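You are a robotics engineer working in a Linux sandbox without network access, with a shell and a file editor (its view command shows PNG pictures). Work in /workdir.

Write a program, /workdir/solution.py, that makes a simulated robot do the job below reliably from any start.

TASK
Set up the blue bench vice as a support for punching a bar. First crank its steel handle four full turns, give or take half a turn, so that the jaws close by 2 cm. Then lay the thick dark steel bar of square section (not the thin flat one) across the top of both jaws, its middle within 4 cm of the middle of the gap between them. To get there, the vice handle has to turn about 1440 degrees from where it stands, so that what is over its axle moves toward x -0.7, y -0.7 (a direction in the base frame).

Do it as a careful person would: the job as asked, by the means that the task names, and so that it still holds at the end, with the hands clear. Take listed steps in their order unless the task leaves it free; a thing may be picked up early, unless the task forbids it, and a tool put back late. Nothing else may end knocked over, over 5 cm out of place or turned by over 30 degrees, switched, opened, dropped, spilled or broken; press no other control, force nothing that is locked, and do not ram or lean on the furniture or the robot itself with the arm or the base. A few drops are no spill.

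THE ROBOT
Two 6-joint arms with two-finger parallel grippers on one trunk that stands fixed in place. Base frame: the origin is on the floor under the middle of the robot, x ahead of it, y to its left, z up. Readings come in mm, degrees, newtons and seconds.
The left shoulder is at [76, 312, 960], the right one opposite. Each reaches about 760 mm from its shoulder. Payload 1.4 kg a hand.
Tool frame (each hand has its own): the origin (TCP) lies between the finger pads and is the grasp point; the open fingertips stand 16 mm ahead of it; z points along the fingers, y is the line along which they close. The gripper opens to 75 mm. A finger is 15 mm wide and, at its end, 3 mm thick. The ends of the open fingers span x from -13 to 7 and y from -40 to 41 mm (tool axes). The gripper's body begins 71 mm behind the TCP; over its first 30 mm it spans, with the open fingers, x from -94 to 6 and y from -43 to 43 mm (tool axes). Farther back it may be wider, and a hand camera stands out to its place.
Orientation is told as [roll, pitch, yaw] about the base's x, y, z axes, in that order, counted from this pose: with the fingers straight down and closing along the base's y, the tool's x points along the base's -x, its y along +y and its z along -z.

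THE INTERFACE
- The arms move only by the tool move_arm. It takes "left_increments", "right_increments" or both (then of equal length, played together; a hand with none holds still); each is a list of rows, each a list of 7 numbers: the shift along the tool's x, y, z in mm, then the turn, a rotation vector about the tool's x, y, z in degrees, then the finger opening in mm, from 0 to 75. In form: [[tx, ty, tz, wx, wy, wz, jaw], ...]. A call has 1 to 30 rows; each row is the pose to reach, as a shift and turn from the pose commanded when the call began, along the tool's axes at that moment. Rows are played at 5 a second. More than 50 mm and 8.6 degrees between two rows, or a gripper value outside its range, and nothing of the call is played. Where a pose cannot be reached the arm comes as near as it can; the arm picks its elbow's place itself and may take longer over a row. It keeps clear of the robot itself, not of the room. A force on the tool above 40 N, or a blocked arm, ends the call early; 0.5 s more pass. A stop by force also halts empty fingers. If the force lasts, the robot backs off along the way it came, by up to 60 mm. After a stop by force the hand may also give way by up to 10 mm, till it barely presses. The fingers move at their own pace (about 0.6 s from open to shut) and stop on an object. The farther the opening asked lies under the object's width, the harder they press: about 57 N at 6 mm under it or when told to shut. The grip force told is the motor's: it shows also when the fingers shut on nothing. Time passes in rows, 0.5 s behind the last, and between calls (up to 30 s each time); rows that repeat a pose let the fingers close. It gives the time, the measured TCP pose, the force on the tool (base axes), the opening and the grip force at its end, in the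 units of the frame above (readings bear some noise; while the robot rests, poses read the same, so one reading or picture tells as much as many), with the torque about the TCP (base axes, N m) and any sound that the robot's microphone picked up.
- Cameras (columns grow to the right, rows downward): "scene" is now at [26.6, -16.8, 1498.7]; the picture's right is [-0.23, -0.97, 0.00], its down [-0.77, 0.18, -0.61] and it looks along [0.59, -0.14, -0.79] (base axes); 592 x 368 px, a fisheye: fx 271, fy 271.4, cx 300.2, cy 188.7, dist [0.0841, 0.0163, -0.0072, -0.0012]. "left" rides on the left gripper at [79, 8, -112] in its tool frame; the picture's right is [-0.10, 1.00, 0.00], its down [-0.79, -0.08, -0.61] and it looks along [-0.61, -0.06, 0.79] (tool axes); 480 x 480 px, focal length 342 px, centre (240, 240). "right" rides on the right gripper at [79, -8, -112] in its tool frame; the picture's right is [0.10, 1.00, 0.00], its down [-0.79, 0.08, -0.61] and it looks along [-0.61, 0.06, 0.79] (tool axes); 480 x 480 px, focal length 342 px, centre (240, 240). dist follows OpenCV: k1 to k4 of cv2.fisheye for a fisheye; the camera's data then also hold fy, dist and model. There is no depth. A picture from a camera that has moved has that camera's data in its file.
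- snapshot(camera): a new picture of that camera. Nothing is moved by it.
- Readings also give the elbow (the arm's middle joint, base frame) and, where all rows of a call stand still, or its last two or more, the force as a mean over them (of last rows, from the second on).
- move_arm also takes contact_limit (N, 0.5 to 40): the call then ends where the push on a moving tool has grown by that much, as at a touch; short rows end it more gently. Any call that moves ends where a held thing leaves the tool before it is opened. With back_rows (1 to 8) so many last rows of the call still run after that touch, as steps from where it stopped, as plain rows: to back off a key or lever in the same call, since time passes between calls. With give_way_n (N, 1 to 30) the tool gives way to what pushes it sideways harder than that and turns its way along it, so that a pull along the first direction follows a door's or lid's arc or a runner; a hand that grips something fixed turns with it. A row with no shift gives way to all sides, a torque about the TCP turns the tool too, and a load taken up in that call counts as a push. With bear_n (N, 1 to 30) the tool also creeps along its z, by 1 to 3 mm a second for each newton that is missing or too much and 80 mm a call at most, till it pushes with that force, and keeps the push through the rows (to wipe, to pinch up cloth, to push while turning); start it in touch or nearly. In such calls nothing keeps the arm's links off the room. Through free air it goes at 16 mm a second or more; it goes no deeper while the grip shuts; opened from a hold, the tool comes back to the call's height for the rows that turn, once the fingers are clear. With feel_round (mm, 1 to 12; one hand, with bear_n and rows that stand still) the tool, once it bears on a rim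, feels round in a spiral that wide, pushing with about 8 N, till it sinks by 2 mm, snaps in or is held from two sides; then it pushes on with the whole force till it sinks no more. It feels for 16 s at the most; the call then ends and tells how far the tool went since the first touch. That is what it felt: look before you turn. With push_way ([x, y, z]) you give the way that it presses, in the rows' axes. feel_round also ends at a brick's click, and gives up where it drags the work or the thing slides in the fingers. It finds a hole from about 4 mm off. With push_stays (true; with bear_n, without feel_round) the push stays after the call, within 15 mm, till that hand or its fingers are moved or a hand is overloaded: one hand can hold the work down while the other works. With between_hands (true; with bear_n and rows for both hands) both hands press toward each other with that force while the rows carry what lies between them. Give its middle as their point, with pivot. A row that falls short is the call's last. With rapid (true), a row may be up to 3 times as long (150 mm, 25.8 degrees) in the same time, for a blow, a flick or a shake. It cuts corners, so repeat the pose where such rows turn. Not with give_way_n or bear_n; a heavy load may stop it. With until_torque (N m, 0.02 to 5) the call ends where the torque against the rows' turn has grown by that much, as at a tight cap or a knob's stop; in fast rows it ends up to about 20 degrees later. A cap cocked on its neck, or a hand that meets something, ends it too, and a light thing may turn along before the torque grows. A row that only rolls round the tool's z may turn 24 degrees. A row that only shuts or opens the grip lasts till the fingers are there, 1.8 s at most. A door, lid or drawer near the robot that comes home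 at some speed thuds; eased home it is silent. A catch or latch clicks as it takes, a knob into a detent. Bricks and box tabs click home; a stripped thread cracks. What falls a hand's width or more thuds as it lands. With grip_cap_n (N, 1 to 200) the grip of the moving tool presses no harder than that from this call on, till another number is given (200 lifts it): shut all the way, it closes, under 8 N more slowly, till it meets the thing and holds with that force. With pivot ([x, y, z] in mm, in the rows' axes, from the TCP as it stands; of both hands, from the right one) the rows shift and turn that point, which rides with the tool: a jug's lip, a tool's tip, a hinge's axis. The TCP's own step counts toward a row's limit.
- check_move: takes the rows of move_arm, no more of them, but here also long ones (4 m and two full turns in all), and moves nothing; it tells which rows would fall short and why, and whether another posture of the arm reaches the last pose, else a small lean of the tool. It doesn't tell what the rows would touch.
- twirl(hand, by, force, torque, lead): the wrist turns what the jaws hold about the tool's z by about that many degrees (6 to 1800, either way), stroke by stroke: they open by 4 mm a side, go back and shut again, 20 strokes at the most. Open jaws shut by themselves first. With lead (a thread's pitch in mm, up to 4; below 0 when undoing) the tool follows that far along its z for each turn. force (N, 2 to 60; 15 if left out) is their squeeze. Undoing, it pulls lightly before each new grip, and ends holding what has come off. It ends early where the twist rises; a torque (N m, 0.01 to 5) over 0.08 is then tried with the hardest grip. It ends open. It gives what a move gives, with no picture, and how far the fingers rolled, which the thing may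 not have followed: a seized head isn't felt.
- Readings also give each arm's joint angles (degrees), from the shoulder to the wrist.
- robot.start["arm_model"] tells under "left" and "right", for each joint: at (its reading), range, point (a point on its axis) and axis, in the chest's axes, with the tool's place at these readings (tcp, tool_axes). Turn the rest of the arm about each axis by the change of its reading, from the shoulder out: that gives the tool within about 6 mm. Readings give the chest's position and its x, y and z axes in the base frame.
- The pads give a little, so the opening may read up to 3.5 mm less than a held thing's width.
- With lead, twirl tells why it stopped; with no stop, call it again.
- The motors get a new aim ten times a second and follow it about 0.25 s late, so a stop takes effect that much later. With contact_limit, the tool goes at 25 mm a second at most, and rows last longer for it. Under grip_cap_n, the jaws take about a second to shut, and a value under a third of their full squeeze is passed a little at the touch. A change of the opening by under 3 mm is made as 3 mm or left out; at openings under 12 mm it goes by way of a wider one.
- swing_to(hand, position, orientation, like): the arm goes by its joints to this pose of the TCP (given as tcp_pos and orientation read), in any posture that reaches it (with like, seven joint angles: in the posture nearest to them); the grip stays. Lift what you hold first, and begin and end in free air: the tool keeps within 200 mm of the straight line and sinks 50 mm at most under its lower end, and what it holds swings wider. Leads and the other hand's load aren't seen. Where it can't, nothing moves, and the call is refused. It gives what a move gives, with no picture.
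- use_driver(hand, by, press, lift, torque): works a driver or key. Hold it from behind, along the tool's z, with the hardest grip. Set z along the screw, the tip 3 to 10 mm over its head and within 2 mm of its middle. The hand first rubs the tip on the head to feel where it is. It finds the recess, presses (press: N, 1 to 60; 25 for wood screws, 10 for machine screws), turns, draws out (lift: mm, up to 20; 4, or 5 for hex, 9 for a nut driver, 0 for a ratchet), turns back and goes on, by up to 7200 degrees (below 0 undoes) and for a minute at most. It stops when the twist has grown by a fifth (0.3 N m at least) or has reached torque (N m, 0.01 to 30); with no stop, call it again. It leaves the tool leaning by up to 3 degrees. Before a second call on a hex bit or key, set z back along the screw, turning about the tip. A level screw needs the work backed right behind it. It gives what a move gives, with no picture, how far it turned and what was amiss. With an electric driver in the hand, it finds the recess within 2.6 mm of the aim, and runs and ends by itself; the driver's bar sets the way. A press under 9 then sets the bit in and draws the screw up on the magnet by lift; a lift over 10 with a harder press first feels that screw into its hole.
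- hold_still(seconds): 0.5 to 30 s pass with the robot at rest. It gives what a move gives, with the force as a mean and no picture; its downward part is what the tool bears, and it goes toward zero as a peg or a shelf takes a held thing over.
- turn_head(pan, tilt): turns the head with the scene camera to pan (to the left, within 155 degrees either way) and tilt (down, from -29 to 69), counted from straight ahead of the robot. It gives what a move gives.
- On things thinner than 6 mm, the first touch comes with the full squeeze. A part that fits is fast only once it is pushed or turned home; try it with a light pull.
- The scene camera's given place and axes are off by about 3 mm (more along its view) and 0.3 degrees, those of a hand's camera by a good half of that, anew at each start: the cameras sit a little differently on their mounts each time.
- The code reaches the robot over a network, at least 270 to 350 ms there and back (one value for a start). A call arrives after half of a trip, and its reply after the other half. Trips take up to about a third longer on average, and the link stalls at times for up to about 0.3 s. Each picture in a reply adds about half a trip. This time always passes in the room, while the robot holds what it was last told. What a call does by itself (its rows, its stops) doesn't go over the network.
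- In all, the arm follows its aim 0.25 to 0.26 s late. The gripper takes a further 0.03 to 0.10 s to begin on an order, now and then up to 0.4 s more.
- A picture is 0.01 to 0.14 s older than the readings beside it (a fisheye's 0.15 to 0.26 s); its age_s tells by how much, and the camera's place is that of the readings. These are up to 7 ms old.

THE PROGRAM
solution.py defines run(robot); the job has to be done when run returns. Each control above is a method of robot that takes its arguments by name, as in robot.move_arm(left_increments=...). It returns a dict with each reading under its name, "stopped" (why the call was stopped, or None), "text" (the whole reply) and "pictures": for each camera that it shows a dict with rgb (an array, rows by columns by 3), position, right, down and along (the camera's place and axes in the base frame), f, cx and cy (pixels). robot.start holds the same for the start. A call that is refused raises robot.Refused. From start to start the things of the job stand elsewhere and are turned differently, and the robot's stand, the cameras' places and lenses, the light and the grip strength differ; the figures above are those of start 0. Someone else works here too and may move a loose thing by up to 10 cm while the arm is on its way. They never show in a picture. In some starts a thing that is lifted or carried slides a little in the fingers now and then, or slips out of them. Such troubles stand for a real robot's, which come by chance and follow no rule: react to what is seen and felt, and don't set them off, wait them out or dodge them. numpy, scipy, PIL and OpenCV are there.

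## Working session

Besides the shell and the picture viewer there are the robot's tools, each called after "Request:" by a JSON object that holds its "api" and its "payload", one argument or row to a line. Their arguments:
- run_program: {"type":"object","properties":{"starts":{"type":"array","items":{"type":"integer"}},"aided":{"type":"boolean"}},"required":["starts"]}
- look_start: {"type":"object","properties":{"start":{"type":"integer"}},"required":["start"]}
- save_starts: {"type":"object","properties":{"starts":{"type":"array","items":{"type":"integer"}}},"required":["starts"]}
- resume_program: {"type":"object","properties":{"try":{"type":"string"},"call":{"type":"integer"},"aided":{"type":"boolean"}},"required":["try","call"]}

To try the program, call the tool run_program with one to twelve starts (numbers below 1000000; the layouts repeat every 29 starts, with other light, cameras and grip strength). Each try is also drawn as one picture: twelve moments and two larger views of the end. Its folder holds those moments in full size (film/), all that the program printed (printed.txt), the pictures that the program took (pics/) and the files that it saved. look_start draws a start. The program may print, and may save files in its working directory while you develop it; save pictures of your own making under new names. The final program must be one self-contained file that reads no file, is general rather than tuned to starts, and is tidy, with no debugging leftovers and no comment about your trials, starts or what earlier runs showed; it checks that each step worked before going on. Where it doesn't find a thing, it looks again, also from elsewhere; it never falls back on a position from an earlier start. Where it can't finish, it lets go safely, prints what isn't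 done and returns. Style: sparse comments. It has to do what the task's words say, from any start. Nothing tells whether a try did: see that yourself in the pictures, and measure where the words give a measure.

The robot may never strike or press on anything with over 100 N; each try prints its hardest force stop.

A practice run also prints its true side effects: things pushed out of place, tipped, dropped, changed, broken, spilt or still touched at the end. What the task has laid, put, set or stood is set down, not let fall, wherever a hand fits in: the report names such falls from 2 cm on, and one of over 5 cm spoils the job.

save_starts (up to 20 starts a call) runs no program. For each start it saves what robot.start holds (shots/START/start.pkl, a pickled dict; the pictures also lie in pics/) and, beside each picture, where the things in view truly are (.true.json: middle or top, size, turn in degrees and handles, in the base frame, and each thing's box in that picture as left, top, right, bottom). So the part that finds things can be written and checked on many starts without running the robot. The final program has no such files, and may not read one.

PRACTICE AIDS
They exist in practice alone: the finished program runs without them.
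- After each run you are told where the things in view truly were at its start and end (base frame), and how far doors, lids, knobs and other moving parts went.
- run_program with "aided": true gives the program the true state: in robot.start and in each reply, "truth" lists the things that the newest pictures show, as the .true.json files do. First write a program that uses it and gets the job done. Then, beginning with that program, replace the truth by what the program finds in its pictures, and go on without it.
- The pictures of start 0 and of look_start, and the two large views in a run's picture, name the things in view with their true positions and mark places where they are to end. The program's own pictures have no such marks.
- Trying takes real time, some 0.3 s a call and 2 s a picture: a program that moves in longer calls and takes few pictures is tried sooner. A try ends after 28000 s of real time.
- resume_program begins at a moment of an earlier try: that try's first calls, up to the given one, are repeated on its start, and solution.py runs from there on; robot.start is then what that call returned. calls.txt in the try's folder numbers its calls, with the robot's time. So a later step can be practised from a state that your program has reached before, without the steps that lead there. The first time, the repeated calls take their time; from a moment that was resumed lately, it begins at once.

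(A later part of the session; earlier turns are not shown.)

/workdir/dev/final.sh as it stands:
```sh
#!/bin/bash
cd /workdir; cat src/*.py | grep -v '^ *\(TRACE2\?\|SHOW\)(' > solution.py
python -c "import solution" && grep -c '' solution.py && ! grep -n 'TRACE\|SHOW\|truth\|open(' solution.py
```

```bash
cd /workdir && sed -n 460,920p solution.py
```

```text
    fits = [Fit(view, shape, seen, x, mean, sigma, (8, 6, 4, 3, 2, 2, 1.5, 1, 1)) for _, x in tried[:5]]
    return max(fits, key=lambda fit: fit.score)


# ---- arms ----

class Kinematics:
    """Base yaw, three parallel pitch joints, and a wrist whose yaw and roll axes meet."""

    def __init__(self, start, side):
        model, chest = start["arm_model"][side], np.array(start["chest axes"])
        self.at = np.array(model["at"], float)
        self.low, self.high = np.array(model["range"], float).T
        self.joints = np.flatnonzero(self.high > self.low)
        self.points = (start["chest position"] + np.array(model["point"]) @ chest)[self.joints]
        self.axes = np.array([unit(a) for a in (np.array(model["axis"]) @ chest)[self.joints]])
        self.tcp = start["chest position"] + np.array(model["tcp"]) @ chest
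        self.R = Rotation.from_matrix((np.array(model["tool_axes"]) @ chest).T).as_matrix()
        square = self.at.copy()
        square[self.joints[4]] = 90.0
        self.tcp, self.R, self.points, self.axes = self.forward(square)
        self.at = square
        pitch, yaw, roll = self.axes[3:]
        self.wrist = self.points[5] + roll * ((self.points[4] - self.points[5]) @ roll)
        self.basis = Rotation.from_matrix(np.c_[pitch, yaw, np.cross(pitch, yaw)]).as_matrix()
        self.base = self.points[0]

    def forward(self, q):
        """The tool's place and axes, and each joint's, for arrays of joint angles."""
        R, t, points, axes = rot(Z, np.zeros(q.shape[:-1])), np.zeros(3), [], []
        for point, axis, joint in zip(self.points, self.axes, self.joints):
            points.append(R @ point + t)
            axes.append(R @ axis)
            Q = rot(axis, q[..., joint] - self.at[joint])
            t, R = t + apply(R, point - Q @ point), R @ Q
        return R @ self.tcp + t, R @ self.R, np.stack(points, -2), np.stack(axes, -2)

    def give(self, q):
        """How far the tool shifts and the joints bend for each newton on the TCP."""
        p, _, points, axes = self.forward(q)
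        levers = np.cross(axes, p - points)
        bends = levers / JOINT_STIFFNESS[:, None] / 1000
        return levers.T @ bends, np.degrees(bends)

    def leading(self, p, R, force):
        """The pose to ask for so that the tool stands at (p, R) while it pushes with this force."""
        q = self.inverse(p, R)[0]
        q[self.joints] += self.give(q)[1] @ force
        return self.forward(q)[:2]

    def inverse(self, p, R):
        """Joint angles for arrays of poses, and how many degrees each is from its nearest limit."""
        def flat(v):
            return (v @ self.basis)[..., 1] + 1j * (v @ self.basis)[..., 2]

        shape = np.broadcast_shapes(np.shape(p)[:-1], np.shape(R)[:-2])
        p, R = np.broadcast_to(p, shape + (3,)).reshape(-1, 3), np.broadcast_to(R, shape + (3, 3)).reshape(-1, 3, 3)
        wrist = p + R @ (self.R.T @ (self.wrist - self.tcp)) - self.base
        yaw = wrap(heading(wrist) - heading(self.wrist - self.base))
        back = rot(Z, -yaw)
        M = self.basis.T @ back @ R @ self.R.T @ self.basis
        pitch, swing = np.arctan2(-M[:, 1, 2], M[:, 2, 2]), np.arcsin(M[:, 0, 2].clip(-1, 1))
        roll = np.arctan2(-M[:, 0, 1], M[:, 0, 0]) * np.sign(self.axes[5] @ self.basis[:, 2])
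        upper, fore, hand = flat(np.diff([*self.points[1:4], self.wrist], axis=0))
        reach = flat(apply(back, wrist) + self.base - self.points[1]) - hand * np.exp(1j * pitch)
        cosine = (abs(reach) ** 2 - abs(upper) ** 2 - abs(fore) ** 2) / (2 * abs(upper * fore))
        bend = np.arccos(cosine.clip(-1, 1))
        elbow = np.maximum(bend, np.radians(10)) * np.sign(np.angle(fore / upper)) - np.angle(fore / upper)
        shoulder = np.angle(reach / (upper + fore * np.exp(1j * elbow)))
        q = np.tile(self.at, (len(p), 1))
        q[:, self.joints] += np.c_[yaw * np.sign(self.axes[0, 2]),
                                   np.degrees(np.c_[shoulder, elbow, pitch - shoulder - elbow, swing, roll])]
        q = wrap(q)
        margin = np.minimum(np.minimum(q - self.low, self.high - q)[:, self.joints].min(1), np.degrees(bend) - 12)
        return q.reshape(shape + (-1,)), margin.reshape(shape)

    def nearest(self, p, R):
        """The pose itself, or one near it if it is out of reach."""
        return self.forward(self.inverse(p, R)[0].clip(self.low, self.high))[:2]


def between(a, b, step=40.0, swing=7.0):
    """Poses from just after a up to b, along the straight way."""
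    w = rotvec(b[1] @ a[1].T)
    n = int(max(np.linalg.norm(b[0] - a[0]) / step, np.linalg.norm(w) / swing)) + 1
    return [(a[0] + (b[0] - a[0]) * k / n, turned(w * k / n) @ a[1]) for k in range(1, n + 1)]


def strain(margin):
    """The cost of standing `margin` degrees from a joint's limit."""
    return np.where(margin < 4, np.inf, short_of(margin, 18, 5))


class Arm:
    """One arm, moved in true poses.

    `shift` and `twist` are what its readings are off by. `sag`, `droop` and the give under `load`
    are added to the command to make up for the soft joints. `held` is the bar's pose in the hand.
    """

    def __init__(self, robot, side):
        self.robot, self.side, self.kin = robot, side, Kinematics(robot.start, side)
        self.jaw, self.held, self.load = 75.0, None, 0.0
        self.forget()
        self.note(robot.start)
        self.aim = self.p, self.R
        picture = robot.start["pictures"][side]
        self.mount = camera_axes(picture) @ self.R, self.R.T @ (picture["position"] - self.p)

    def forget(self):
        self.shift, self.twist, self.sag, self.droop = np.zeros(3), np.eye(3), np.zeros(3), np.zeros(3)

    def adopt(self, fit):
        self.twist, self.shift = turned(fit.x[:3]) @ self.twist, self.shift + fit.x[3:6]

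    def note(self, reply):
        self.p, self.R = np.array(reply[self.side + "_tcp_pos"], float), tool_axes(reply, self.side)
        self.q = np.array(reply[self.side + "_joint angles"], float)
        self.opening = reply[self.side + "_opening"]

    @property
    def pose(self):
        return self.p + self.shift, self.twist @ self.R

    def as_read(self, p, R):
        return p - self.shift, self.twist.T @ R

    def reach(self, p, R):
        return self.kin.inverse(*self.as_read(p, R))

    def command(self, p, R):
        return self.kin.leading(p + self.sag, turned(self.droop) @ R, self.load * Z)

    def send(self, aims):
        """Play commanded poses; tells whether the arm got through them without being stopped."""
        for first in range(0, len(aims), 30):
            part, (p0, R0) = [self.kin.nearest(*aim) for aim in aims[first:first + 30]], self.aim
            rows = [np.r_[R0.T @ (p - p0), rotvec(R0.T @ R), self.jaw].tolist() for p, R in part]
            reply = self.robot.move_arm(**{self.side + "_increments": rows})
            self.note(reply)
            self.aim = part[-1]
            if reply["stopped"] or "out of reach" in reply["text"]:
                self.aim = self.command(self.p, self.R)
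                return not reply["stopped"]
        return True

    def follow(self, poses, step=25.0):
        aims = [self.aim]
        for pose in poses:
            aims += between(aims[-1], self.command(*self.as_read(*pose)), step)
        return self.send(aims[1:])

    def settle(self, p, R, step=15.0, tries=4):
        """Go to a pose and take out what the soft joints leave over; tells whether it got near."""
        for tries_left in reversed(range(tries)):
            if not self.follow([(p, R)], step):
                return False
            miss, tilt = p - self.pose[0], rotvec(R @ self.pose[1].T)
            if not tries_left or (np.linalg.norm(miss) < 3 and np.linalg.norm(tilt) < 2):
                return np.linalg.norm(miss) < 18
            self.sag, self.droop = (self.sag + 0.8 * miss).clip(-35, 35), (self.droop + 0.7 * tilt).clip(-8, 8)

    def swing(self, route, room=None):
        """Go straight through joint angles in free air, slowly with a load or where the room is tight."""
        if np.linalg.norm(self.aim[0] - self.command(self.p, self.R)[0]) > 25:
            self.aim = self.command(self.p, self.R)
        way = np.concatenate([np.linspace(a, b, int(abs(b - a).max() * 3) + 2) for a, b in zip([self.q] + route, route)])
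        space = room.clearance(self, way) if room else np.full(len(way), np.inf)
        steps = np.interp(space * (self.held is None), (25, 80), (11, 40))
        poses = [self.command(p, R) for p, R in zip(*self.kin.forward(way)[:2])]
        aims = [self.aim]
        for pose, following, step in zip(poses, poses[1:], steps):
            if len(between(aims[-1], following, step, 1.2 + step / 7)) > 1:
                aims += between(aims[-1], pose, step)
        return self.send(aims[1:] + between(aims[-1], poses[-1], steps[-1]))

    def grip(self, jaw):
        self.jaw = jaw
        return self.send([self.aim] * 2)

    def look(self):
        picture = self.robot.snapshot(camera=self.side)["pictures"][self.side]
        return hand_view(picture, self.mount, self.opening)

    def lens(self):
        """A stand-in for a hand picture, for planning what the camera will see."""
        return hand_view(self.robot.start["pictures"][self.side], self.mount, self.jaw)

    def parked(self, out):
        """Joint angles with the hand drawn in high, `out` degrees to its own side."""
        aside = rot(Z, out * np.sign(self.kin.base[1]))
        return self.kin.inverse(self.kin.base * [1, 1, 0] + aside @ [210, 0, 1070], aside @ rot(Y, -25) @ DOWN)[0]

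    def balls(self, jaw):
        """Spheres in the tool's axes that cover what the hand holds, its fingertips and its body, in that order."""
        y = jaw / 2
        balls = [] if self.held is None else [(*put(x * X, *self.held), BAR_SIDE / 2 + 2) for x in (-64, -32, 0, 32, 64)]
        balls += [(x, s * (y + out), z, r) for x, out, z, r in ((-1, 1, 9, 7), (-12, 3, -20, 14)) for s in (-1, 1)]
        balls += [(x, s * (y + 9), -55, 15) for s in (-1, 1) for x in (-70, -8)]
        balls += [(x, y, -78, 17) for x in (-80, -44, -8) for y in (-30, 0, 30)]
        balls += [(-44, 0, -120, 34), (-44, 0, -166, 42), (40, 0, -125, 12), (88, self.mount[1][1], -124, 27)]
        return np.array(balls, float)


class Room:
    """The vice's place and state, where the bar lies, and the ways of the arms round them."""

    def __init__(self, x, y, yaw):
        self.yaw, self.travel, self.angle, self.bar = yaw, 0.0, 0.0, None
        self.origin, self.axes = level_pose((x, y, yaw), BENCH_Z + AXLE_HEIGHT)

    def world(self, local):
        return put(np.asarray(local, float), self.origin, self.axes)

    def local(self, points):
        return (points - self.origin) @ self.axes

    def vice(self, state=()):
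        return self.world(corners(vice_solids(*state if len(state) else (self.travel, self.angle))))

    def boxes(self):
        """What the arms keep out of, in the vice's axes."""
        far, floor = 2000, -AXLE_HEIGHT
        wide, high = abs(rot(X, self.angle) @ Y)[1:] * 73 + 12
        return np.array([
            [(BENCH_EDGE, -far, -far), (far, far, floor)],
            [(self.travel, -50, floor), (130, 50, JAW_TOP)],
            [(95, -36, floor), (184, 36, 40)],
            [(81, -75, floor), (209, 75, floor + 12)],
            [(self.travel - 35, -wide, -high), (self.travel - 10, wide, high)],
            # Round the working space the hands stay high.
            [(100, 130, floor), (far, far, 40)],
            [(380, -far, floor), (far, far, 10)],
            [(-far, 28, -far), (-345, far, 175)],
            [(-far, 60, -far), (-298, far, 125)]], float)

    def clearance(self, arm, q, jaw=None, skip=0):
        """The least space round the arm at arrays of joint angles.

        With `skip`, the hand is at work: that many of its balls and the lying bar are left out.
        """
        p, R, joints, _ = arm.kin.forward(q)
        p, R = p + arm.shift, arm.twist @ R
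        balls = arm.balls(arm.opening if jaw is None else jaw)[skip:]
        hand = p[..., None, :] + balls[:, :3] @ np.swapaxes(R, -1, -2)
        forearm = joints[..., 3:4, :] + np.array([[0], [0.3], [0.6]]) * (joints[..., 2:3, :] - joints[..., 3:4, :])
        points = self.local(np.concatenate([hand, forearm], -2))
        shoulder = arm.kin.base * [1, 1, 0] + np.minimum(points[..., 2:] + self.origin[2], 960) * Z
        distance = np.linalg.norm(self.world(points) - shoulder, axis=-1) - 92
        distance[..., -3:] = np.inf
        for low, high in self.boxes():
            distance = np.minimum(distance, np.linalg.norm(points - points.clip(low, high), axis=-1))
        if self.bar is not None and not skip:
            beside = abs((self.world(points) - self.bar[:3]) @ rot(Z, self.bar[3])) - BAR.corners.max(0)
            distance = np.minimum(distance, np.linalg.norm(beside.clip(0), axis=-1))
        space = (distance - np.r_[balls[:, 3], 42, 42, 42]).min(-1)
        # A carried bar stays over the bench.
        return space if arm.held is None else np.minimum(space, self.local(p)[..., 0] - BENCH_EDGE + 45)

    def cramp(self, arm, q, cost, wanted, **options):
        """The costs with a share added where the arm has less space than wanted."""
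        cost, possible = cost.copy(), np.isfinite(cost)
        if possible.any():
            space = self.clearance(arm, q[possible], **options)
            cost[possible] += np.where(space < 0.2 * wanted, np.inf, short_of(space, wanted, 0.3 * wanted))
        return cost

    def route(self, arm, goal):
        """Joint angles that lead to the goal with room to spare, by raised stops where needed."""
        def raised(q):
            p, R = arm.kin.forward(q)[:2]
            out = unit((p - arm.kin.base) * [1, 1, 0])
            rise, back, tilt = grid((0, 50, 100, 150, 220), (0, 60), (0, -15, 15, 35))
            stops, margin = arm.kin.inverse(p + np.outer(rise, Z) - np.outer(back, out), rot(np.cross(Z, out), tilt) @ R)
            return [[]] + [[stop] for stop in stops[(margin > 8) & (rise + back > 0)]]

        def leg(a, b):
            key = a.tobytes() + b.tobytes()
            if key not in legs:
                way = np.linspace(a, b, 16)
                steps = np.linalg.norm(np.diff(arm.kin.forward(way)[0], axis=0), axis=1)
                gone, space = np.r_[0, np.cumsum(steps)], self.clearance(arm, way, jaw)
                wanted = np.minimum(np.minimum(space[0] + 0.3 * gone, space[-1] + 0.3 * (gone[-1] - gone)), 40)
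                lack = np.maximum(wanted, least) - space
                legs[key] = gone[-1] + 2 * abs(b - a).max() + 40 + 60 * max(lack.max() - 2, 0)
            return legs[key]

        legs, jaw = {}, max(arm.jaw, arm.opening)
        least = min(30, *self.clearance(arm, np.array([arm.q, goal]), jaw))
        routes = [a + b + [goal] for a, b in product(raised(arm.q), raised(goal))]
        return min(routes, key=lambda route: sum(leg(a, b) for a, b in zip([arm.q] + route, route)))

    def go(self, arm, p, R):
        q, margin = arm.reach(p, R)
        if margin < -2:
            raise Trouble("a pose is out of the %s arm's reach" % arm.side)
        for _ in range(3):
            if not arm.swing(self.route(arm, q), self):
                break
            if np.linalg.norm(arm.pose[0] - p) < 25:
                return
        raise Trouble("the %s arm was stopped on its way" % arm.side)

    def viewpoints(self, arm, R, marks, extra, distances=(190, 230, 270)):
        """A few poses, best first, with hand axes among R from which the camera sees the marks.

        extra(p, R, sight line) gives further costs.
        """
        lens = arm.lens()
        u, v, distance = grid((120, 180, 240, 300, 360), (100, 160), distances)
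        rays = lens.rays(np.c_[u, v]) @ lens.axes
        rays /= np.linalg.norm(rays, axis=1)[:, None]
        R, k = np.repeat(R, len(rays), 0), np.tile(np.arange(len(rays)), len(R))
        p = marks.mean(0) - apply(R, lens.position + rays[k] * distance[k, None])
        q, margin = arm.reach(p, R)
        clear = blur(np.pad(lens.clear, 40), 14)
        u, v = (lens.project(lens.local((marks - p[:, None]) @ R)) + 40).clip(0, len(clear) - 1).astype(int).T
        cost = 20 * (1 - clear[v, u].mean(0)) + strain(margin) + extra(p, R, apply(R, rays[k]))
        best = np.argsort(cost)[:1500]
        p, R, cost = p[best], R[best], self.cramp(arm, q[best], cost[best], 45, jaw=arm.jaw)
        camera, poses = p + R @ lens.position, []
        while len(poses) < 4 and np.isfinite(cost.min()):
            k = cost.argmin()
            poses.append((p[k], R[k]))
            cost[np.linalg.norm(camera - camera[k], axis=1) < 35] = np.inf
        return poses

    def sight(self, arm, view, slack, doubt=0.3, least_seen=0.33):
        """Fit the hand's place, the jaw's travel and the handle's angle to a hand picture."""
        fit = fit_hand(view, VICE, self.vice, *arm.pose, (self.travel, self.angle), (doubt, 200), slack)
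        fit = fit.retried(np.outer(np.arange(-80, 91, 20), np.eye(8)[7]))
        if doubt > 1:
            moves = np.eye(8)[6], np.r_[0, 0, 0, self.axes[:, 0], 1, 0]
            fit = fit.retried([far * move for move in moves for far in (-15, -10, -5, -2.5, 2.5, 5, 10, 15)])
        if fit.edges < 0.55 or fit.seen < least_seen or fit.contrast < 0.08:
            return None
        arm.adopt(fit)
        return fit


# ---- the handle ----

CRANK_RADIUS = 57.0
FINGER_LAG = 10.0
CRANK_POINT = np.array([-2.0, 0.0, 8.0])
FINGER_FORWARD = np.c_[-Z, Y, X] @ rot(Y, -15)


def degrees_off(a, b):
    return np.degrees(np.arccos((a @ b).clip(-1, 1)))


def crank_stance(room, arms):
    """The arm and hand axes that can circle the axle with the shut fingers most nearly along it."""
    pitch, yaw, roll = grid(np.arange(0, 41, 2.5), range(-45, 46, 5), range(-180, 180, 15))
    R = room.axes @ rot(Z, yaw) @ rot(Y, pitch) @ rot(X, roll) @ FINGER_FORWARD
    slant = degrees_off(R @ FINGER_FORWARD[0], room.axes[:, 0])
    depth, phase = np.c_[grid((-10, TURNS * LEAD + 5), range(0, 360, 45)), [(-40, -40), (100, 170)]]
    ring = room.world(np.outer(ROD_X + depth, X) + rot(X, phase) @ Y * (CRANK_RADIUS + 10))
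    options = []
    for arm in arms:
        q, margin = arm.reach(ring - (R @ CRANK_POINT)[:, None], R[:, None])
        camera_low = short_of(R[:, 2] @ arm.mount[1], 50, 50)
        cost = (slant / 12) ** 2 + short_of(-slant, -20, 4) + strain(margin.min(1)) + camera_low
        best = np.argsort(cost)[:300]
        space = room.clearance(arm, q[best][:, depth < 0], 0, skip=4).min(1)
        cost = cost[best] + np.where(space < 5, np.inf, short_of(space, 30, 10))
        options.append((cost.min(), arm, R[best[cost.argmin()]]))
    cost, arm, R = min(options, key=lambda option: option[0])
    if np.isinf(cost):
        raise Trouble("neither arm can reach round the vice's handle")
    return arm, R


class Crank:
    """Turns the T-handle by pushing one of its ends round with the shut fingertips."""

    def __init__(self, room, arms):
        self.room, self.first = room, None
        self.arm, self.R = crank_stance(room, arms)

    def at(self, depth, phase, radius=CRANK_RADIUS):
        """The pose with the fingertips `depth` beyond the rod's middle, `phase` round from its left."""
        point = rot(X, phase) @ [ROD_X + self.room.travel + depth, radius, 0]
        return self.room.world(point) - self.R @ CRANK_POINT, self.R

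    def marks(self, jaws):
        """The handle's ends and the corners of the jaws' tops that lie at these x."""
        room = self.room
        ends = rot(X, room.angle + np.array([0, 180])) @ [ROD_X + room.travel, 75, 0]
        return room.world(np.r_[ends, [(room.travel, 0, -20)], grid(jaws, (-48, 48), (JAW_TOP,)).T])

    def gauge(self):
        """The jaw's travel and the handle's angle, seen aslant from above."""
        def extra(p, R, line):
            return (((degrees_off(line, room.axes[:, 0]) - 58) / 8) ** 2 + short_of(degrees_off(line, Z), 130, 8)
                    + (degrees_off(R[..., 2], self.R[:, 2]) / 40) ** 2 + (degrees_off(R[..., 0], self.R[:, 0]) / 40) ** 2)

        room, arm, seen = self.room, self.arm, []
        pitch, yaw, roll = grid(range(0, 51, 10), range(-30, 31, 15), range(-45, 46, 15))
        R = room.axes @ rot(Z, yaw) @ rot(Y, pitch) @ room.axes.T @ self.R @ rot(Z, roll)
        for pose in room.viewpoints(arm, R, self.marks((room.travel + 18, room.travel + MOVING_FACE, 108)), extra):
            room.go(arm, *pose)
            fit = room.sight(arm, arm.look(), 1.0, doubt=8.0)
            if not fit:
                continue
            for travel, angle in seen:
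                if abs(fit.x[6] - travel) < 1.0 and abs(wrap(fit.x[7] - angle, 180)) < 8:
                    return (travel + fit.x[6]) / 2, angle
            seen.append(fit.x[6:])
        if not seen:
            raise Trouble("the hand camera doesn't make out the vice")
        travels, angles = np.transpose(seen)
        return np.median(travels), min(angles, key=lambda angle: abs(wrap(angles - angle, 180)).sum())

    def engage(self, way):
        """Put the fingertips into the handle's sweep behind one of its ends; gives that end's phase."""
        room, arm = self.room, self.arm
        phase = 135 + wrap(room.angle - way * 45 - 135, 180)
        near = self.at(-35, phase)[0]
        for pose in room.viewpoints(arm, self.R[None], self.marks((room.travel + 18,)),
                                    lambda p, R, line: (np.linalg.norm(p - near, axis=1) / 70) ** 2, (170, 200, 230)):
            room.go(arm, *pose)
            if room.sight(arm, arm.look(), 0.7):
                break
        room.go(arm, *self.at(-50, phase))
        arm.settle(*self.at(-35, phase))
        arm.follow([self.at(2, phase)], 10)
        return phase + way * 45

    def push(self, by):
        """Push the handle on by that many degrees; tells whether the fingers bore on it all the way."""
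        room, arm, axes, way = self.room, self.arm, self.room.axes, np.sign(by)
        end, start, sag = self.engage(way), room.angle, arm.sag.copy()
        phase, goal = end - way * 45, end + by - way * FINGER_LAG
        give = arm.kin.give(arm.reach(*self.at(0, 0, 0))[0])[0]
        stiffness = 2 / np.trace((axes.T @ give @ axes)[1:, 1:])
        force, stalls, slack, firm = np.array([0.0, 1.0, 2.0 * way]), 0, 0, True
        while firm and way * (goal - phase) > 4:
            target = phase + way * min(30, abs(goal - phase))
            phases = np.linspace(phase, target, 4)[1:]
            free = arm.follow([arm.kin.leading(*self.at(3, step), axes @ rot(X, step) @ force) for step in phases], 40)
            p, R = arm.pose
            tip = room.local(p + R @ CRANK_POINT)
            reached = target + wrap(heading(tip[1:]) - target)
            miss = np.array([ROD_X + room.travel + 3 - tip[0], CRANK_RADIUS - np.hypot(*tip[1:]),
                             np.radians(target - reached) * CRANK_RADIUS])
            force[1:] = (force[1:] + 0.5 * stiffness * miss[1:]).clip(-9, 9)
            arm.sag = (arm.sag + axes @ rot(X, reached) @ (miss * [0.4, 0.15, 0.15])).clip(sag - 15, sag + 15)
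            stalls = stalls + 1 if way * (reached - phase) < 0.25 * abs(target - phase) else 0
            slack = slack + 1 if way * force[2] < 0.5 else 0
            firm = free and stalls <= 3 and slack <= 3 and abs(miss[0]) < 14 and abs(miss[1]) < 22
            phase = reached
            angle = start + way * max(way * (phase - end) + FINGER_LAG, 0)
            room.travel, room.angle = room.travel + (angle - room.angle) * LEAD / 360, angle
        arm.sag = sag
        arm.follow([self.at(0, phase - way * 15), self.at(-32, phase - way * 15), self.at(-55, 130, 50)], 12)
        return firm

    def count(self, firm):
        """Set the counted turn right by what the camera shows; gives the turn since the first look."""
```

```bash
cd /workdir && sed -n 920,1343p solution.py
```

```text
        """Set the counted turn right by what the camera shows; gives the turn since the first look."""
        room = self.room
        travel, angle = self.gauge()
        if self.first is None:
            self.first = room.travel, room.angle = travel, angle
        first_travel, first_angle = self.first
        room.angle += wrap(angle - room.angle, 180)
        lost = room.angle - first_angle - (travel - first_travel) * 360 / LEAD
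        if abs(lost) > (135 if firm else 90):
            room.angle -= 180 * round(lost / 180)
        room.travel = first_travel + (room.angle - first_angle) * LEAD / 360
        return room.angle - first_angle

    def turn(self, by):
        """Turn the handle until the count and the jaw's travel both show that many degrees."""
        self.arm.jaw = 0.0
        done = self.count(False)
        for _ in range(6):
            if abs(by - done) < 25:
                return
            done = self.count(self.push(by - done))
        if abs(by - done) > 120:
            raise Trouble("the handle has turned %.0f of %.0f degrees" % (done, by))


# ---- the bar ----

BAR_ON_BENCH = BENCH_Z + BAR_SIDE / 2
BAR_ON_JAWS = BENCH_Z + AXLE_HEIGHT + JAW_TOP + BAR_SIDE / 2
GRIP_POINT = np.array([-3.0, 0.0, 7.0])
WIDE_OPEN = 46.0
LAID_WITHIN = 24.0


def gap_middle(room, along=0.0):
    """Where the bar's middle belongs, as (x, y, z, yaw)."""
    middle = room.world([(MOVING_FACE + room.travel + FIXED_FACE) / 2 + along, 0, 0])
    return np.r_[middle[:2], BAR_ON_JAWS, room.yaw]


def jaw_spots(room):
    return [(gap_middle(room, along), (along / 6) ** 2) for along in (0, -10)]


def bench_spots(room):
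    """Places near the bench's front edge, where a hand can lean far without its camera touching."""
    return [(np.r_[room.world([BENCH_EDGE + 72, aside, 0])[:2], BAR_ON_BENCH, room.yaw + yaw], 0.0)
            for aside, yaw in product((-170, -230, -290), (-25, 0, 25))]


def bar_pose(bar):
    return bar[:3], rot(Z, bar[3])


def holds():
    """Poses of the hand in the bar's axes, with the fingertips just over its underside, and their costs."""
    lean, offset = grid(range(-25, 61, 5), (-24, -12, 0, 12))
    R = rot(Y, -lean) @ DOWN
    p = np.outer(offset, X) - R @ GRIP_POINT
    p[:, 2] = 1.5 - BAR_SIDE / 2 - np.minimum(R[:, 2] @ [5, 0, 16], R[:, 2] @ [-11, 0, 16])
    end_out_of_view = short_of(lean - offset, 15, 7)
    return p, R, (offset / 12) ** 2 + (lean / 40) ** 2 + end_out_of_view


def backed(p, R):
    """The pose from which the hand comes down on the bar."""
    return p + 22 * Z - 28 * R[..., 2], R


def hand_poses(room, arm, bar, hold_p, hold_R, picking, pitches=(0,)):
    """For each hold, the best pose of the hand on a bar lying there, and what it costs."""
    rolls, yaws = ((-12, 0, 12), (-20, -10, 0, 10, 20)) if picking else ((-6, 0, 6), (-12, -6, 0, 6, 12))
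    flip, yaw, roll, pitch = grid((0, 180), yaws, rolls, pitches)
    B = rot(Z, bar[3] + flip + yaw) @ rot(X, roll) @ rot(Y, pitch)
    rise = abs(np.sin(np.radians(roll))) * (WIDE_OPEN / 2 - 6 if picking else BAR_SIDE / 2)
    p, R = bar[:3] + np.outer(rise, Z) + apply(B, hold_p[:, None]), B @ hold_R[:, None]
    q, margin = arm.reach(p, R)
    margin = np.minimum(margin, arm.reach(*backed(p, R))[1] + 3)
    cost = strain(margin) + short_of(margin, 28, 8)
    cost += (yaw / (12 if picking else 7)) ** 2 + (roll / (7 if picking else 4)) ** 2 + (pitch / 3) ** 2
    cost = room.cramp(arm, q, cost, 24, jaw=WIDE_OPEN, skip=2 if arm.held is None else 7)
    best = np.arange(len(p)), cost.argmin(1)
    return p[best], R[best], cost[best]


def plan_move(room, arms, bar, whim):
    """Arm, grasp and spots for the next move: onto the jaws, or first to where a hand can take it there."""
    hold_p, hold_R, awkward = holds()
    awkward = awkward + whim(len(awkward))

    def costs(arm, spot, picking):
        return hand_poses(room, arm, spot, hold_p, hold_R, picking)[2]

    laying = {arm: np.min([costs(arm, spot, False) + extra for spot, extra in jaw_spots(room)], 0) for arm in arms}
    ends = [(jaw_spots(room), laying)]
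    for spot, _ in bench_spots(room):
        rest = min((awkward + costs(arm, spot, True) + laying[arm]).min() for arm in arms)
        if np.isfinite(rest):
            ends.append(([(spot, 0.0)], {arm: costs(arm, spot, False) + rest + 3 for arm in arms}))
    options = []
    for arm in arms:
        p, R, picking = hand_poses(room, arm, bar, hold_p, hold_R, True)
        for spots, ending in ends:
            cost = awkward + picking + ending[arm]
            k = cost.argmin()
            options.append((cost[k], arm, (p[k], R[k]), (hold_p[k], hold_R[k]), spots))
    cost, *move = min(options, key=lambda option: option[0])
    if np.isinf(cost):
        raise Trouble("no hand can take the bar from where it lies")
    return move


def inverse_pose(p, R):
    return -R.T @ p, R.T


def find_bar(view, room):
    """The bar as (x, y, z, yaw), on the jaws or on the bench."""
    middle = gap_middle(room)[[0, 1, 3]]
    guesses = [middle + room.axes @ [0, aside, yaw] for aside, yaw in product((-36, -12, 12, 36), range(-42, 43, 6))]
    on_jaws = fit_level(view, BAR_EDGES, BAR_ON_JAWS, guesses, 12)
    on_bench = fit_level(view, BAR, BAR_ON_BENCH, dark_strips(view, room), 12)
    found = [(fit.edges - least, np.r_[fit.x[:2], z, fit.x[2]])
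             for fit, z, least, contrast in ((on_jaws, BAR_ON_JAWS, 0.53, 0.0), (on_bench, BAR_ON_BENCH, 0.61, 0.6))
             if fit and fit.edges > least and fit.seen > 0.8 and fit.contrast >= contrast]
    return max(found, key=lambda entry: entry[0], default=(0, None))[1]


def is_laid(room, bar):
    miss = bar - gap_middle(room)
    return np.linalg.norm(miss[:3]) < LAID_WITHIN and abs(wrap(miss[3], 180)) < 22


class Carry:
    """One move of the bar by one hand."""

    def __init__(self, room, arm):
        self.room, self.arm, self.taken = room, arm, arm.held

    def move(self, bar, grasp, hold, spots):
        """Take the bar to the best of the spots; tells whether it is then seen to lie right on the jaws."""
        arm, to_jaws = self.arm, spots[0][0][2] == BAR_ON_JAWS
        arm.jaw, self.taken = WIDE_OPEN, inverse_pose(*hold)
        if to_jaws:
            if not any(self.room.sight(arm, view, 1.0) for view in self.jaw_views(self.landing(spots, self.taken))):
                raise Trouble("the hand camera doesn't make out the jaws")
            bearings = arm.shift, arm.twist
        if not self.pick(bar, grasp):
            spots, to_jaws = bench_spots(self.room), False
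        if to_jaws:
            arm.shift, arm.twist = bearings
        self.lay(spots)
        return to_jaws and self.inspect()

    def jaw_views(self, near):
        """Pictures of the jaws from poses close to this one."""
        room, arm = self.room, self.arm
        pitch, yaw = grid(range(-20, 21, 10), range(-30, 31, 15))
        marks = np.r_[grid((room.travel + 18, 108), (-48, 48), (JAW_TOP - 45, JAW_TOP)).T,
                      grid((0, BAR_LENGTH), (0,), (JAW_TOP + BAR_SIDE,)).T]

        def extra(p, R, line):
            return ((np.linalg.norm(p - near[0], axis=1) / 120) ** 2 + (degrees_off(R[..., 2], near[1][:, 2]) / 20) ** 2
                    + short_of(degrees_off(line, Z), 120, 10))

        tilted = rot(Z, yaw) @ near[1] @ rot(Y, pitch)
        for pose in room.viewpoints(arm, tilted, room.world(marks), extra, (200, 250, 300))[:3]:
            room.go(arm, *pose)
            yield arm.look()

    def sight(self, view, bar, slack):
        """Fit the hand's place and the lying bar's to a hand picture; gives the bar's."""
        def place(x):
            return put(BAR.corners, *level_pose(x, bar[2]))

        shape = BAR if bar[2] == BAR_ON_BENCH else BAR_EDGES
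        fit = fit_hand(view, shape, place, *self.arm.pose, bar[[0, 1, 3]], (6, 6, 4), slack)
        fit = fit.retried(np.outer((-12, 12), np.r_[np.zeros(6), rot(Z, bar[3])[:2, 0], 0]))
        if fit.edges < 0.63 or fit.seen < 0.45 or fit.stretch > 4.2:
            return None
        self.arm.adopt(fit)
        return np.r_[fit.x[6:8], bar[2], fit.x[8]]

    def holding(self):
        return BAR_SIDE - 6 < self.arm.opening < BAR_SIDE + 4

    def check_hold(self):
        """Make sure that the bar is in the hand, and see how it sits there."""
        if not self.holding():
            raise Trouble("the bar isn't held by its sides")
        p, R = self.taken

        def pose(x):
            Q = R @ turned(x[:3]) @ R.T
            return GRIP_POINT + Q @ (p + R @ x[3:] - GRIP_POINT), Q @ R

        fit = Fit(self.arm.look(), BAR_EDGES, lambda x: put(BAR.corners, *pose(x)), np.zeros(6), np.zeros(6),
                  (1.5, 5, 1.5, 8, 2, 3), (6, 4, 3, 2, 1.5, 1, 1))
        fit = fit.retried([(0, tilt, 0, along, 0, 0) for tilt, along in product((-12, -6, 0, 6, 12), (-12, 0, 12))])
        if fit.edges > 0.7:
            self.arm.held = pose(fit.x)

    def descend(self, p, R):
        """Bring the open fingers down beside the bar, resting lightly; gives how far above p they stay."""
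        arm = self.arm
        free = arm.follow([(p, R)], 3.5)
        miss, give = p - arm.pose[0], arm.kin.give(arm.q)[0][2, 2]
        if free and np.linalg.norm(miss) > 3:
            free = arm.follow([(p + 0.8 * miss * min(1, 4 * give / np.linalg.norm(miss)), R)], 3.5)
        short = max(arm.pose[0][2] - p[2], 0)
        if not free or np.linalg.norm(p - arm.pose[0]) > 18:
            raise Trouble("the fingers didn't get down beside the bar")
        arm.follow([(p + short * Z, R)], 3.5)
        return short

    def pick(self, bar, grasp):
        """Lift the bar; tells whether the fingers got a deep grip on it."""
        room, arm = self.room, self.arm
        middle, axes = bar_pose(bar)
        relative = axes.T @ (grasp[0] - middle), axes.T @ grasp[1]

        def grasp_at(bar):
            middle, axes = bar_pose(bar)
            return middle + axes @ relative[0], axes @ relative[1]

        def extra(p, R, line):
            return ((np.linalg.norm(p - grasp[0], axis=1) / 90) ** 2 + (degrees_off(R[..., 2], grasp[1][:, 2]) / 20) ** 2
                    + short_of(degrees_off(line, Z), 125, 10))

        tilted = grasp[1] @ rot(Y, np.array([-30, -20, -10, 0, 10, 20]))
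        for pose in room.viewpoints(arm, tilted, put(BAR.corners, middle, axes), extra)[:2]:
            room.go(arm, *pose)
            seen = self.sight(arm.look(), bar, 1.0)
            if seen is not None:
                break
        else:
            raise Trouble("the bar is no longer where it was seen")
        room.bar = seen
        room.go(arm, *backed(*grasp_at(seen)))
        arm.settle(*backed(*grasp_at(seen)))
        bar = self.sight(arm.look(), seen, 0.5)
        if bar is None:
            raise Trouble("the bar is no longer under the hand")
        p, R = grasp_at(bar)
        arm.settle(*backed(p, R))
        short = self.descend(p, R)
        arm.grip(0.0)
        if not self.holding():
            raise Trouble("the fingers didn't close on the bar's sides")
        self.taken = self.taken[0] - max(short - 3, 0) * R[2], self.taken[1]
        arm.held, arm.load, room.bar = self.taken, BAR_WEIGHT, None
        p, R = arm.pose
        arm.follow([(p + 50 * Z, R)], 8)
        self.check_hold()
        return short < 10

    def landing(self, spots, held):
        """The hand's pose that lays the bar, sitting so in the fingers, on the best of the spots."""
        hold_p, hold_R = inverse_pose(*held)
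        options = []
        for spot, extra in spots:
            p, R, cost = hand_poses(self.room, self.arm, spot, hold_p[None], hold_R[None], False, range(-12, 13, 3))
            options.append((cost[0] + extra, p[0], R[0]))
        cost, p, R = min(options, key=lambda option: option[0])
        if np.isinf(cost):
            raise Trouble("the bar can't be laid flat as it sits in the hand")
        return p, R

    def lay(self, spots):
        """Set the bar down on the best of the spots and let go."""
        room, arm, z = self.room, self.arm, spots[0][0][2]
        p, R = self.landing(spots, arm.held)
        room.go(arm, p + 45 * Z, R)
        self.check_hold()
        p, R = self.landing(spots, arm.held)
        if not arm.settle(p + 24 * Z, R, 10):
            raise Trouble("the bar didn't get over its place")
        if not self.lower(p, R, 22 if z == BAR_ON_JAWS else 60):
            arm.follow([(p + 40 * Z, R)], 8)
            raise Trouble("nothing bears the bar where it should lie")
        middle, along = put(arm.held[0], *arm.pose), arm.pose[1] @ arm.held[1] @ X
        room.bar = np.r_[middle[:2], z, heading(along)]
        self.let_go()

    def lower(self, p, R, deepest):
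        """Lower the hand to this pose and on below it; tells whether something then bears the bar."""
        arm = self.arm
        arm.follow([(p, R)], 4)
        arm.load = -1.0
        for depth in range(0, deepest + 40, 12):
            height = arm.pose[0][2]
            arm.follow([(p - depth * Z, R)], 4)
            if arm.pose[0][2] < p[2] - deepest or arm.opening < 8:
                break
            if height - arm.pose[0][2] < 3:
                return True
        arm.load = BAR_WEIGHT * (arm.opening > 8)
        return False

    def let_go(self):
        arm = self.arm
        arm.held, arm.load = None, 0.0
        p, R = arm.pose
        arm.follow([(p, R)], 8)
        arm.grip(WIDE_OPEN)
        arm.follow([(p + 30 * Z - 10 * R[:, 2], R), (p + 45 * Z - 30 * R[:, 2], R)], 10)

    def inspect(self):
        """Measure the laid bar against the vice in one picture; tells whether it lies right."""
        room, arm = self.room, self.arm
        for view in self.jaw_views(arm.pose):
            seen = self.sight(view, room.bar, 0.7)
            if seen is None:
                continue
            outline = put(put(BAR.corners, *bar_pose(seen)), *inverse_pose(*arm.pose))
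            view.hide(outline)
            if room.sight(arm, view, 1.0, least_seen=0.2):
                outline = put(outline, *arm.pose)
                return is_laid(room, np.r_[outline.mean(0), heading(outline[1] - outline[0])])
        return False

    def give_up(self):
        """Leave the hand empty and clear, with the bar set down on the bench if it is still held."""
        arm = self.arm
        for _ in range(2):
            if arm.held is not None and self.holding():
                with suppress(Trouble):
                    self.lay(bench_spots(self.room))
                    return
        if arm.held is not None and arm.opening > 8:
            self.lower(*arm.pose, 250)
        self.let_go()
# ---- the job ----

class Job:
    def __init__(self, robot):
        self.robot, self.room = robot, None
        self.arms = [Arm(robot, side) for side in ("left", "right")]

    def park(self, arm, out=60.0):
        arm.forget()
        goal = arm.parked(out)
        if abs(goal - arm.q).max() < 8:
            return
        for _ in range(3):
            risen = np.r_[arm.q[0], goal[1:-1], arm.q[-1]]
            if arm.swing(self.room.route(arm, goal) if self.room else [risen, goal], self.room):
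                return
            p, R = arm.pose
            arm.follow([(p + 40 * Z - 30 * R[:, 2], R)])

    def views(self, first):
        """Pictures of the bench from the head, then from the hands."""
        for out, pan, tilt in np.roll([(60, 0, 55), (60, -20, 60), (80, 20, 50), (40, 0, 45)], -first, 0).tolist():
            for arm in self.arms:
                self.park(arm, out)
            self.robot.turn_head(pan=pan, tilt=tilt)
            yield self.robot.snapshot(camera="scene")["pictures"]["scene"]
        for arm in self.arms:
            for out in (10, -30):
                self.park(arm, out)
                yield self.robot.snapshot(camera=arm.side)["pictures"][arm.side]
            self.park(arm)

    def search(self, find, what, first=0):
        for picture in self.views(first):
            found = find(overhead(picture))
            if found is not None:
                for arm in self.arms:
                    self.park(arm)
                return found
        raise Trouble("%s isn't to be seen" % what)

    def crank(self):
        crank = None
        for attempt in range(3):
            try:
                if crank is None or crank.first is None:
                    self.room = Room(*self.search(find_vice, "the vice", attempt).x)
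                    crank = Crank(self.room, self.arms)
                return crank.turn(360 * TURNS)
            except Trouble as trouble:
                if attempt == 2:
                    raise
                print("Trying again:", trouble)
                for arm in self.arms:
                    self.park(arm)

    def lay_bar(self):
        room, chance, failures = self.room, np.random.default_rng(0), 0
        for moves_left in range(10, -1, -1):
            room.bar = bar = self.search(lambda view: find_bar(view, room), "the bar", failures // 2)
            if is_laid(room, bar):
                return
            if not moves_left:
                raise Trouble("the bar doesn't lie across the middle of the jaws")
            carry = None
            try:
                arm, *move = plan_move(room, self.arms, bar, lambda n: failures * chance.random(n))
                carry = Carry(room, arm)
                if carry.move(bar, *move):
                    return self.park(arm)
            except Trouble as trouble:
                print("Trying again:", trouble)
                failures += 1
                if carry:
                    carry.give_up()


def run(robot):
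    job = Job(robot)
    undone = "the handle isn't cranked and the bar isn't laid"
    try:
        job.crank()
        undone = "the bar isn't laid"
        job.lay_bar()
        print("Done: the jaws are closed by %d turns and the bar lies across them." % TURNS)
    except (Trouble, robot.Refused) as trouble:
        print("Not done: %s (%s)." % (undone, trouble))
        for arm in job.arms:
            with suppress(Trouble, robot.Refused):
                if arm.held is not None:
                    Carry(job.room, arm).give_up()
                job.park(arm)
```

```bash
cd /workdir && ls src && f=$(grep -l '# ---- the job ----' src/*) && head -3 $f && sed -i '1i\\n' $f && bash dev/final.sh && grep -n -B4 -A3 '# ---- the job ----' solution.py && python -m pyflakes solution.py; cp solution.py dev/final_v3.py
```

```text
00_head.py
10_shapes.py
20_views.py
30_kin.py
40_arm.py
50_crank.py
60_bar.py
90_run.py
# ---- the job ----

class Job:
1345
1250-            self.lower(*arm.pose, 250)
1251-        self.let_go()
1252-
1253-
1254:# ---- the job ----
1255-
1256-class Job:
1257-    def __init__(self, robot):
python3.13: No module named pyflakes
```

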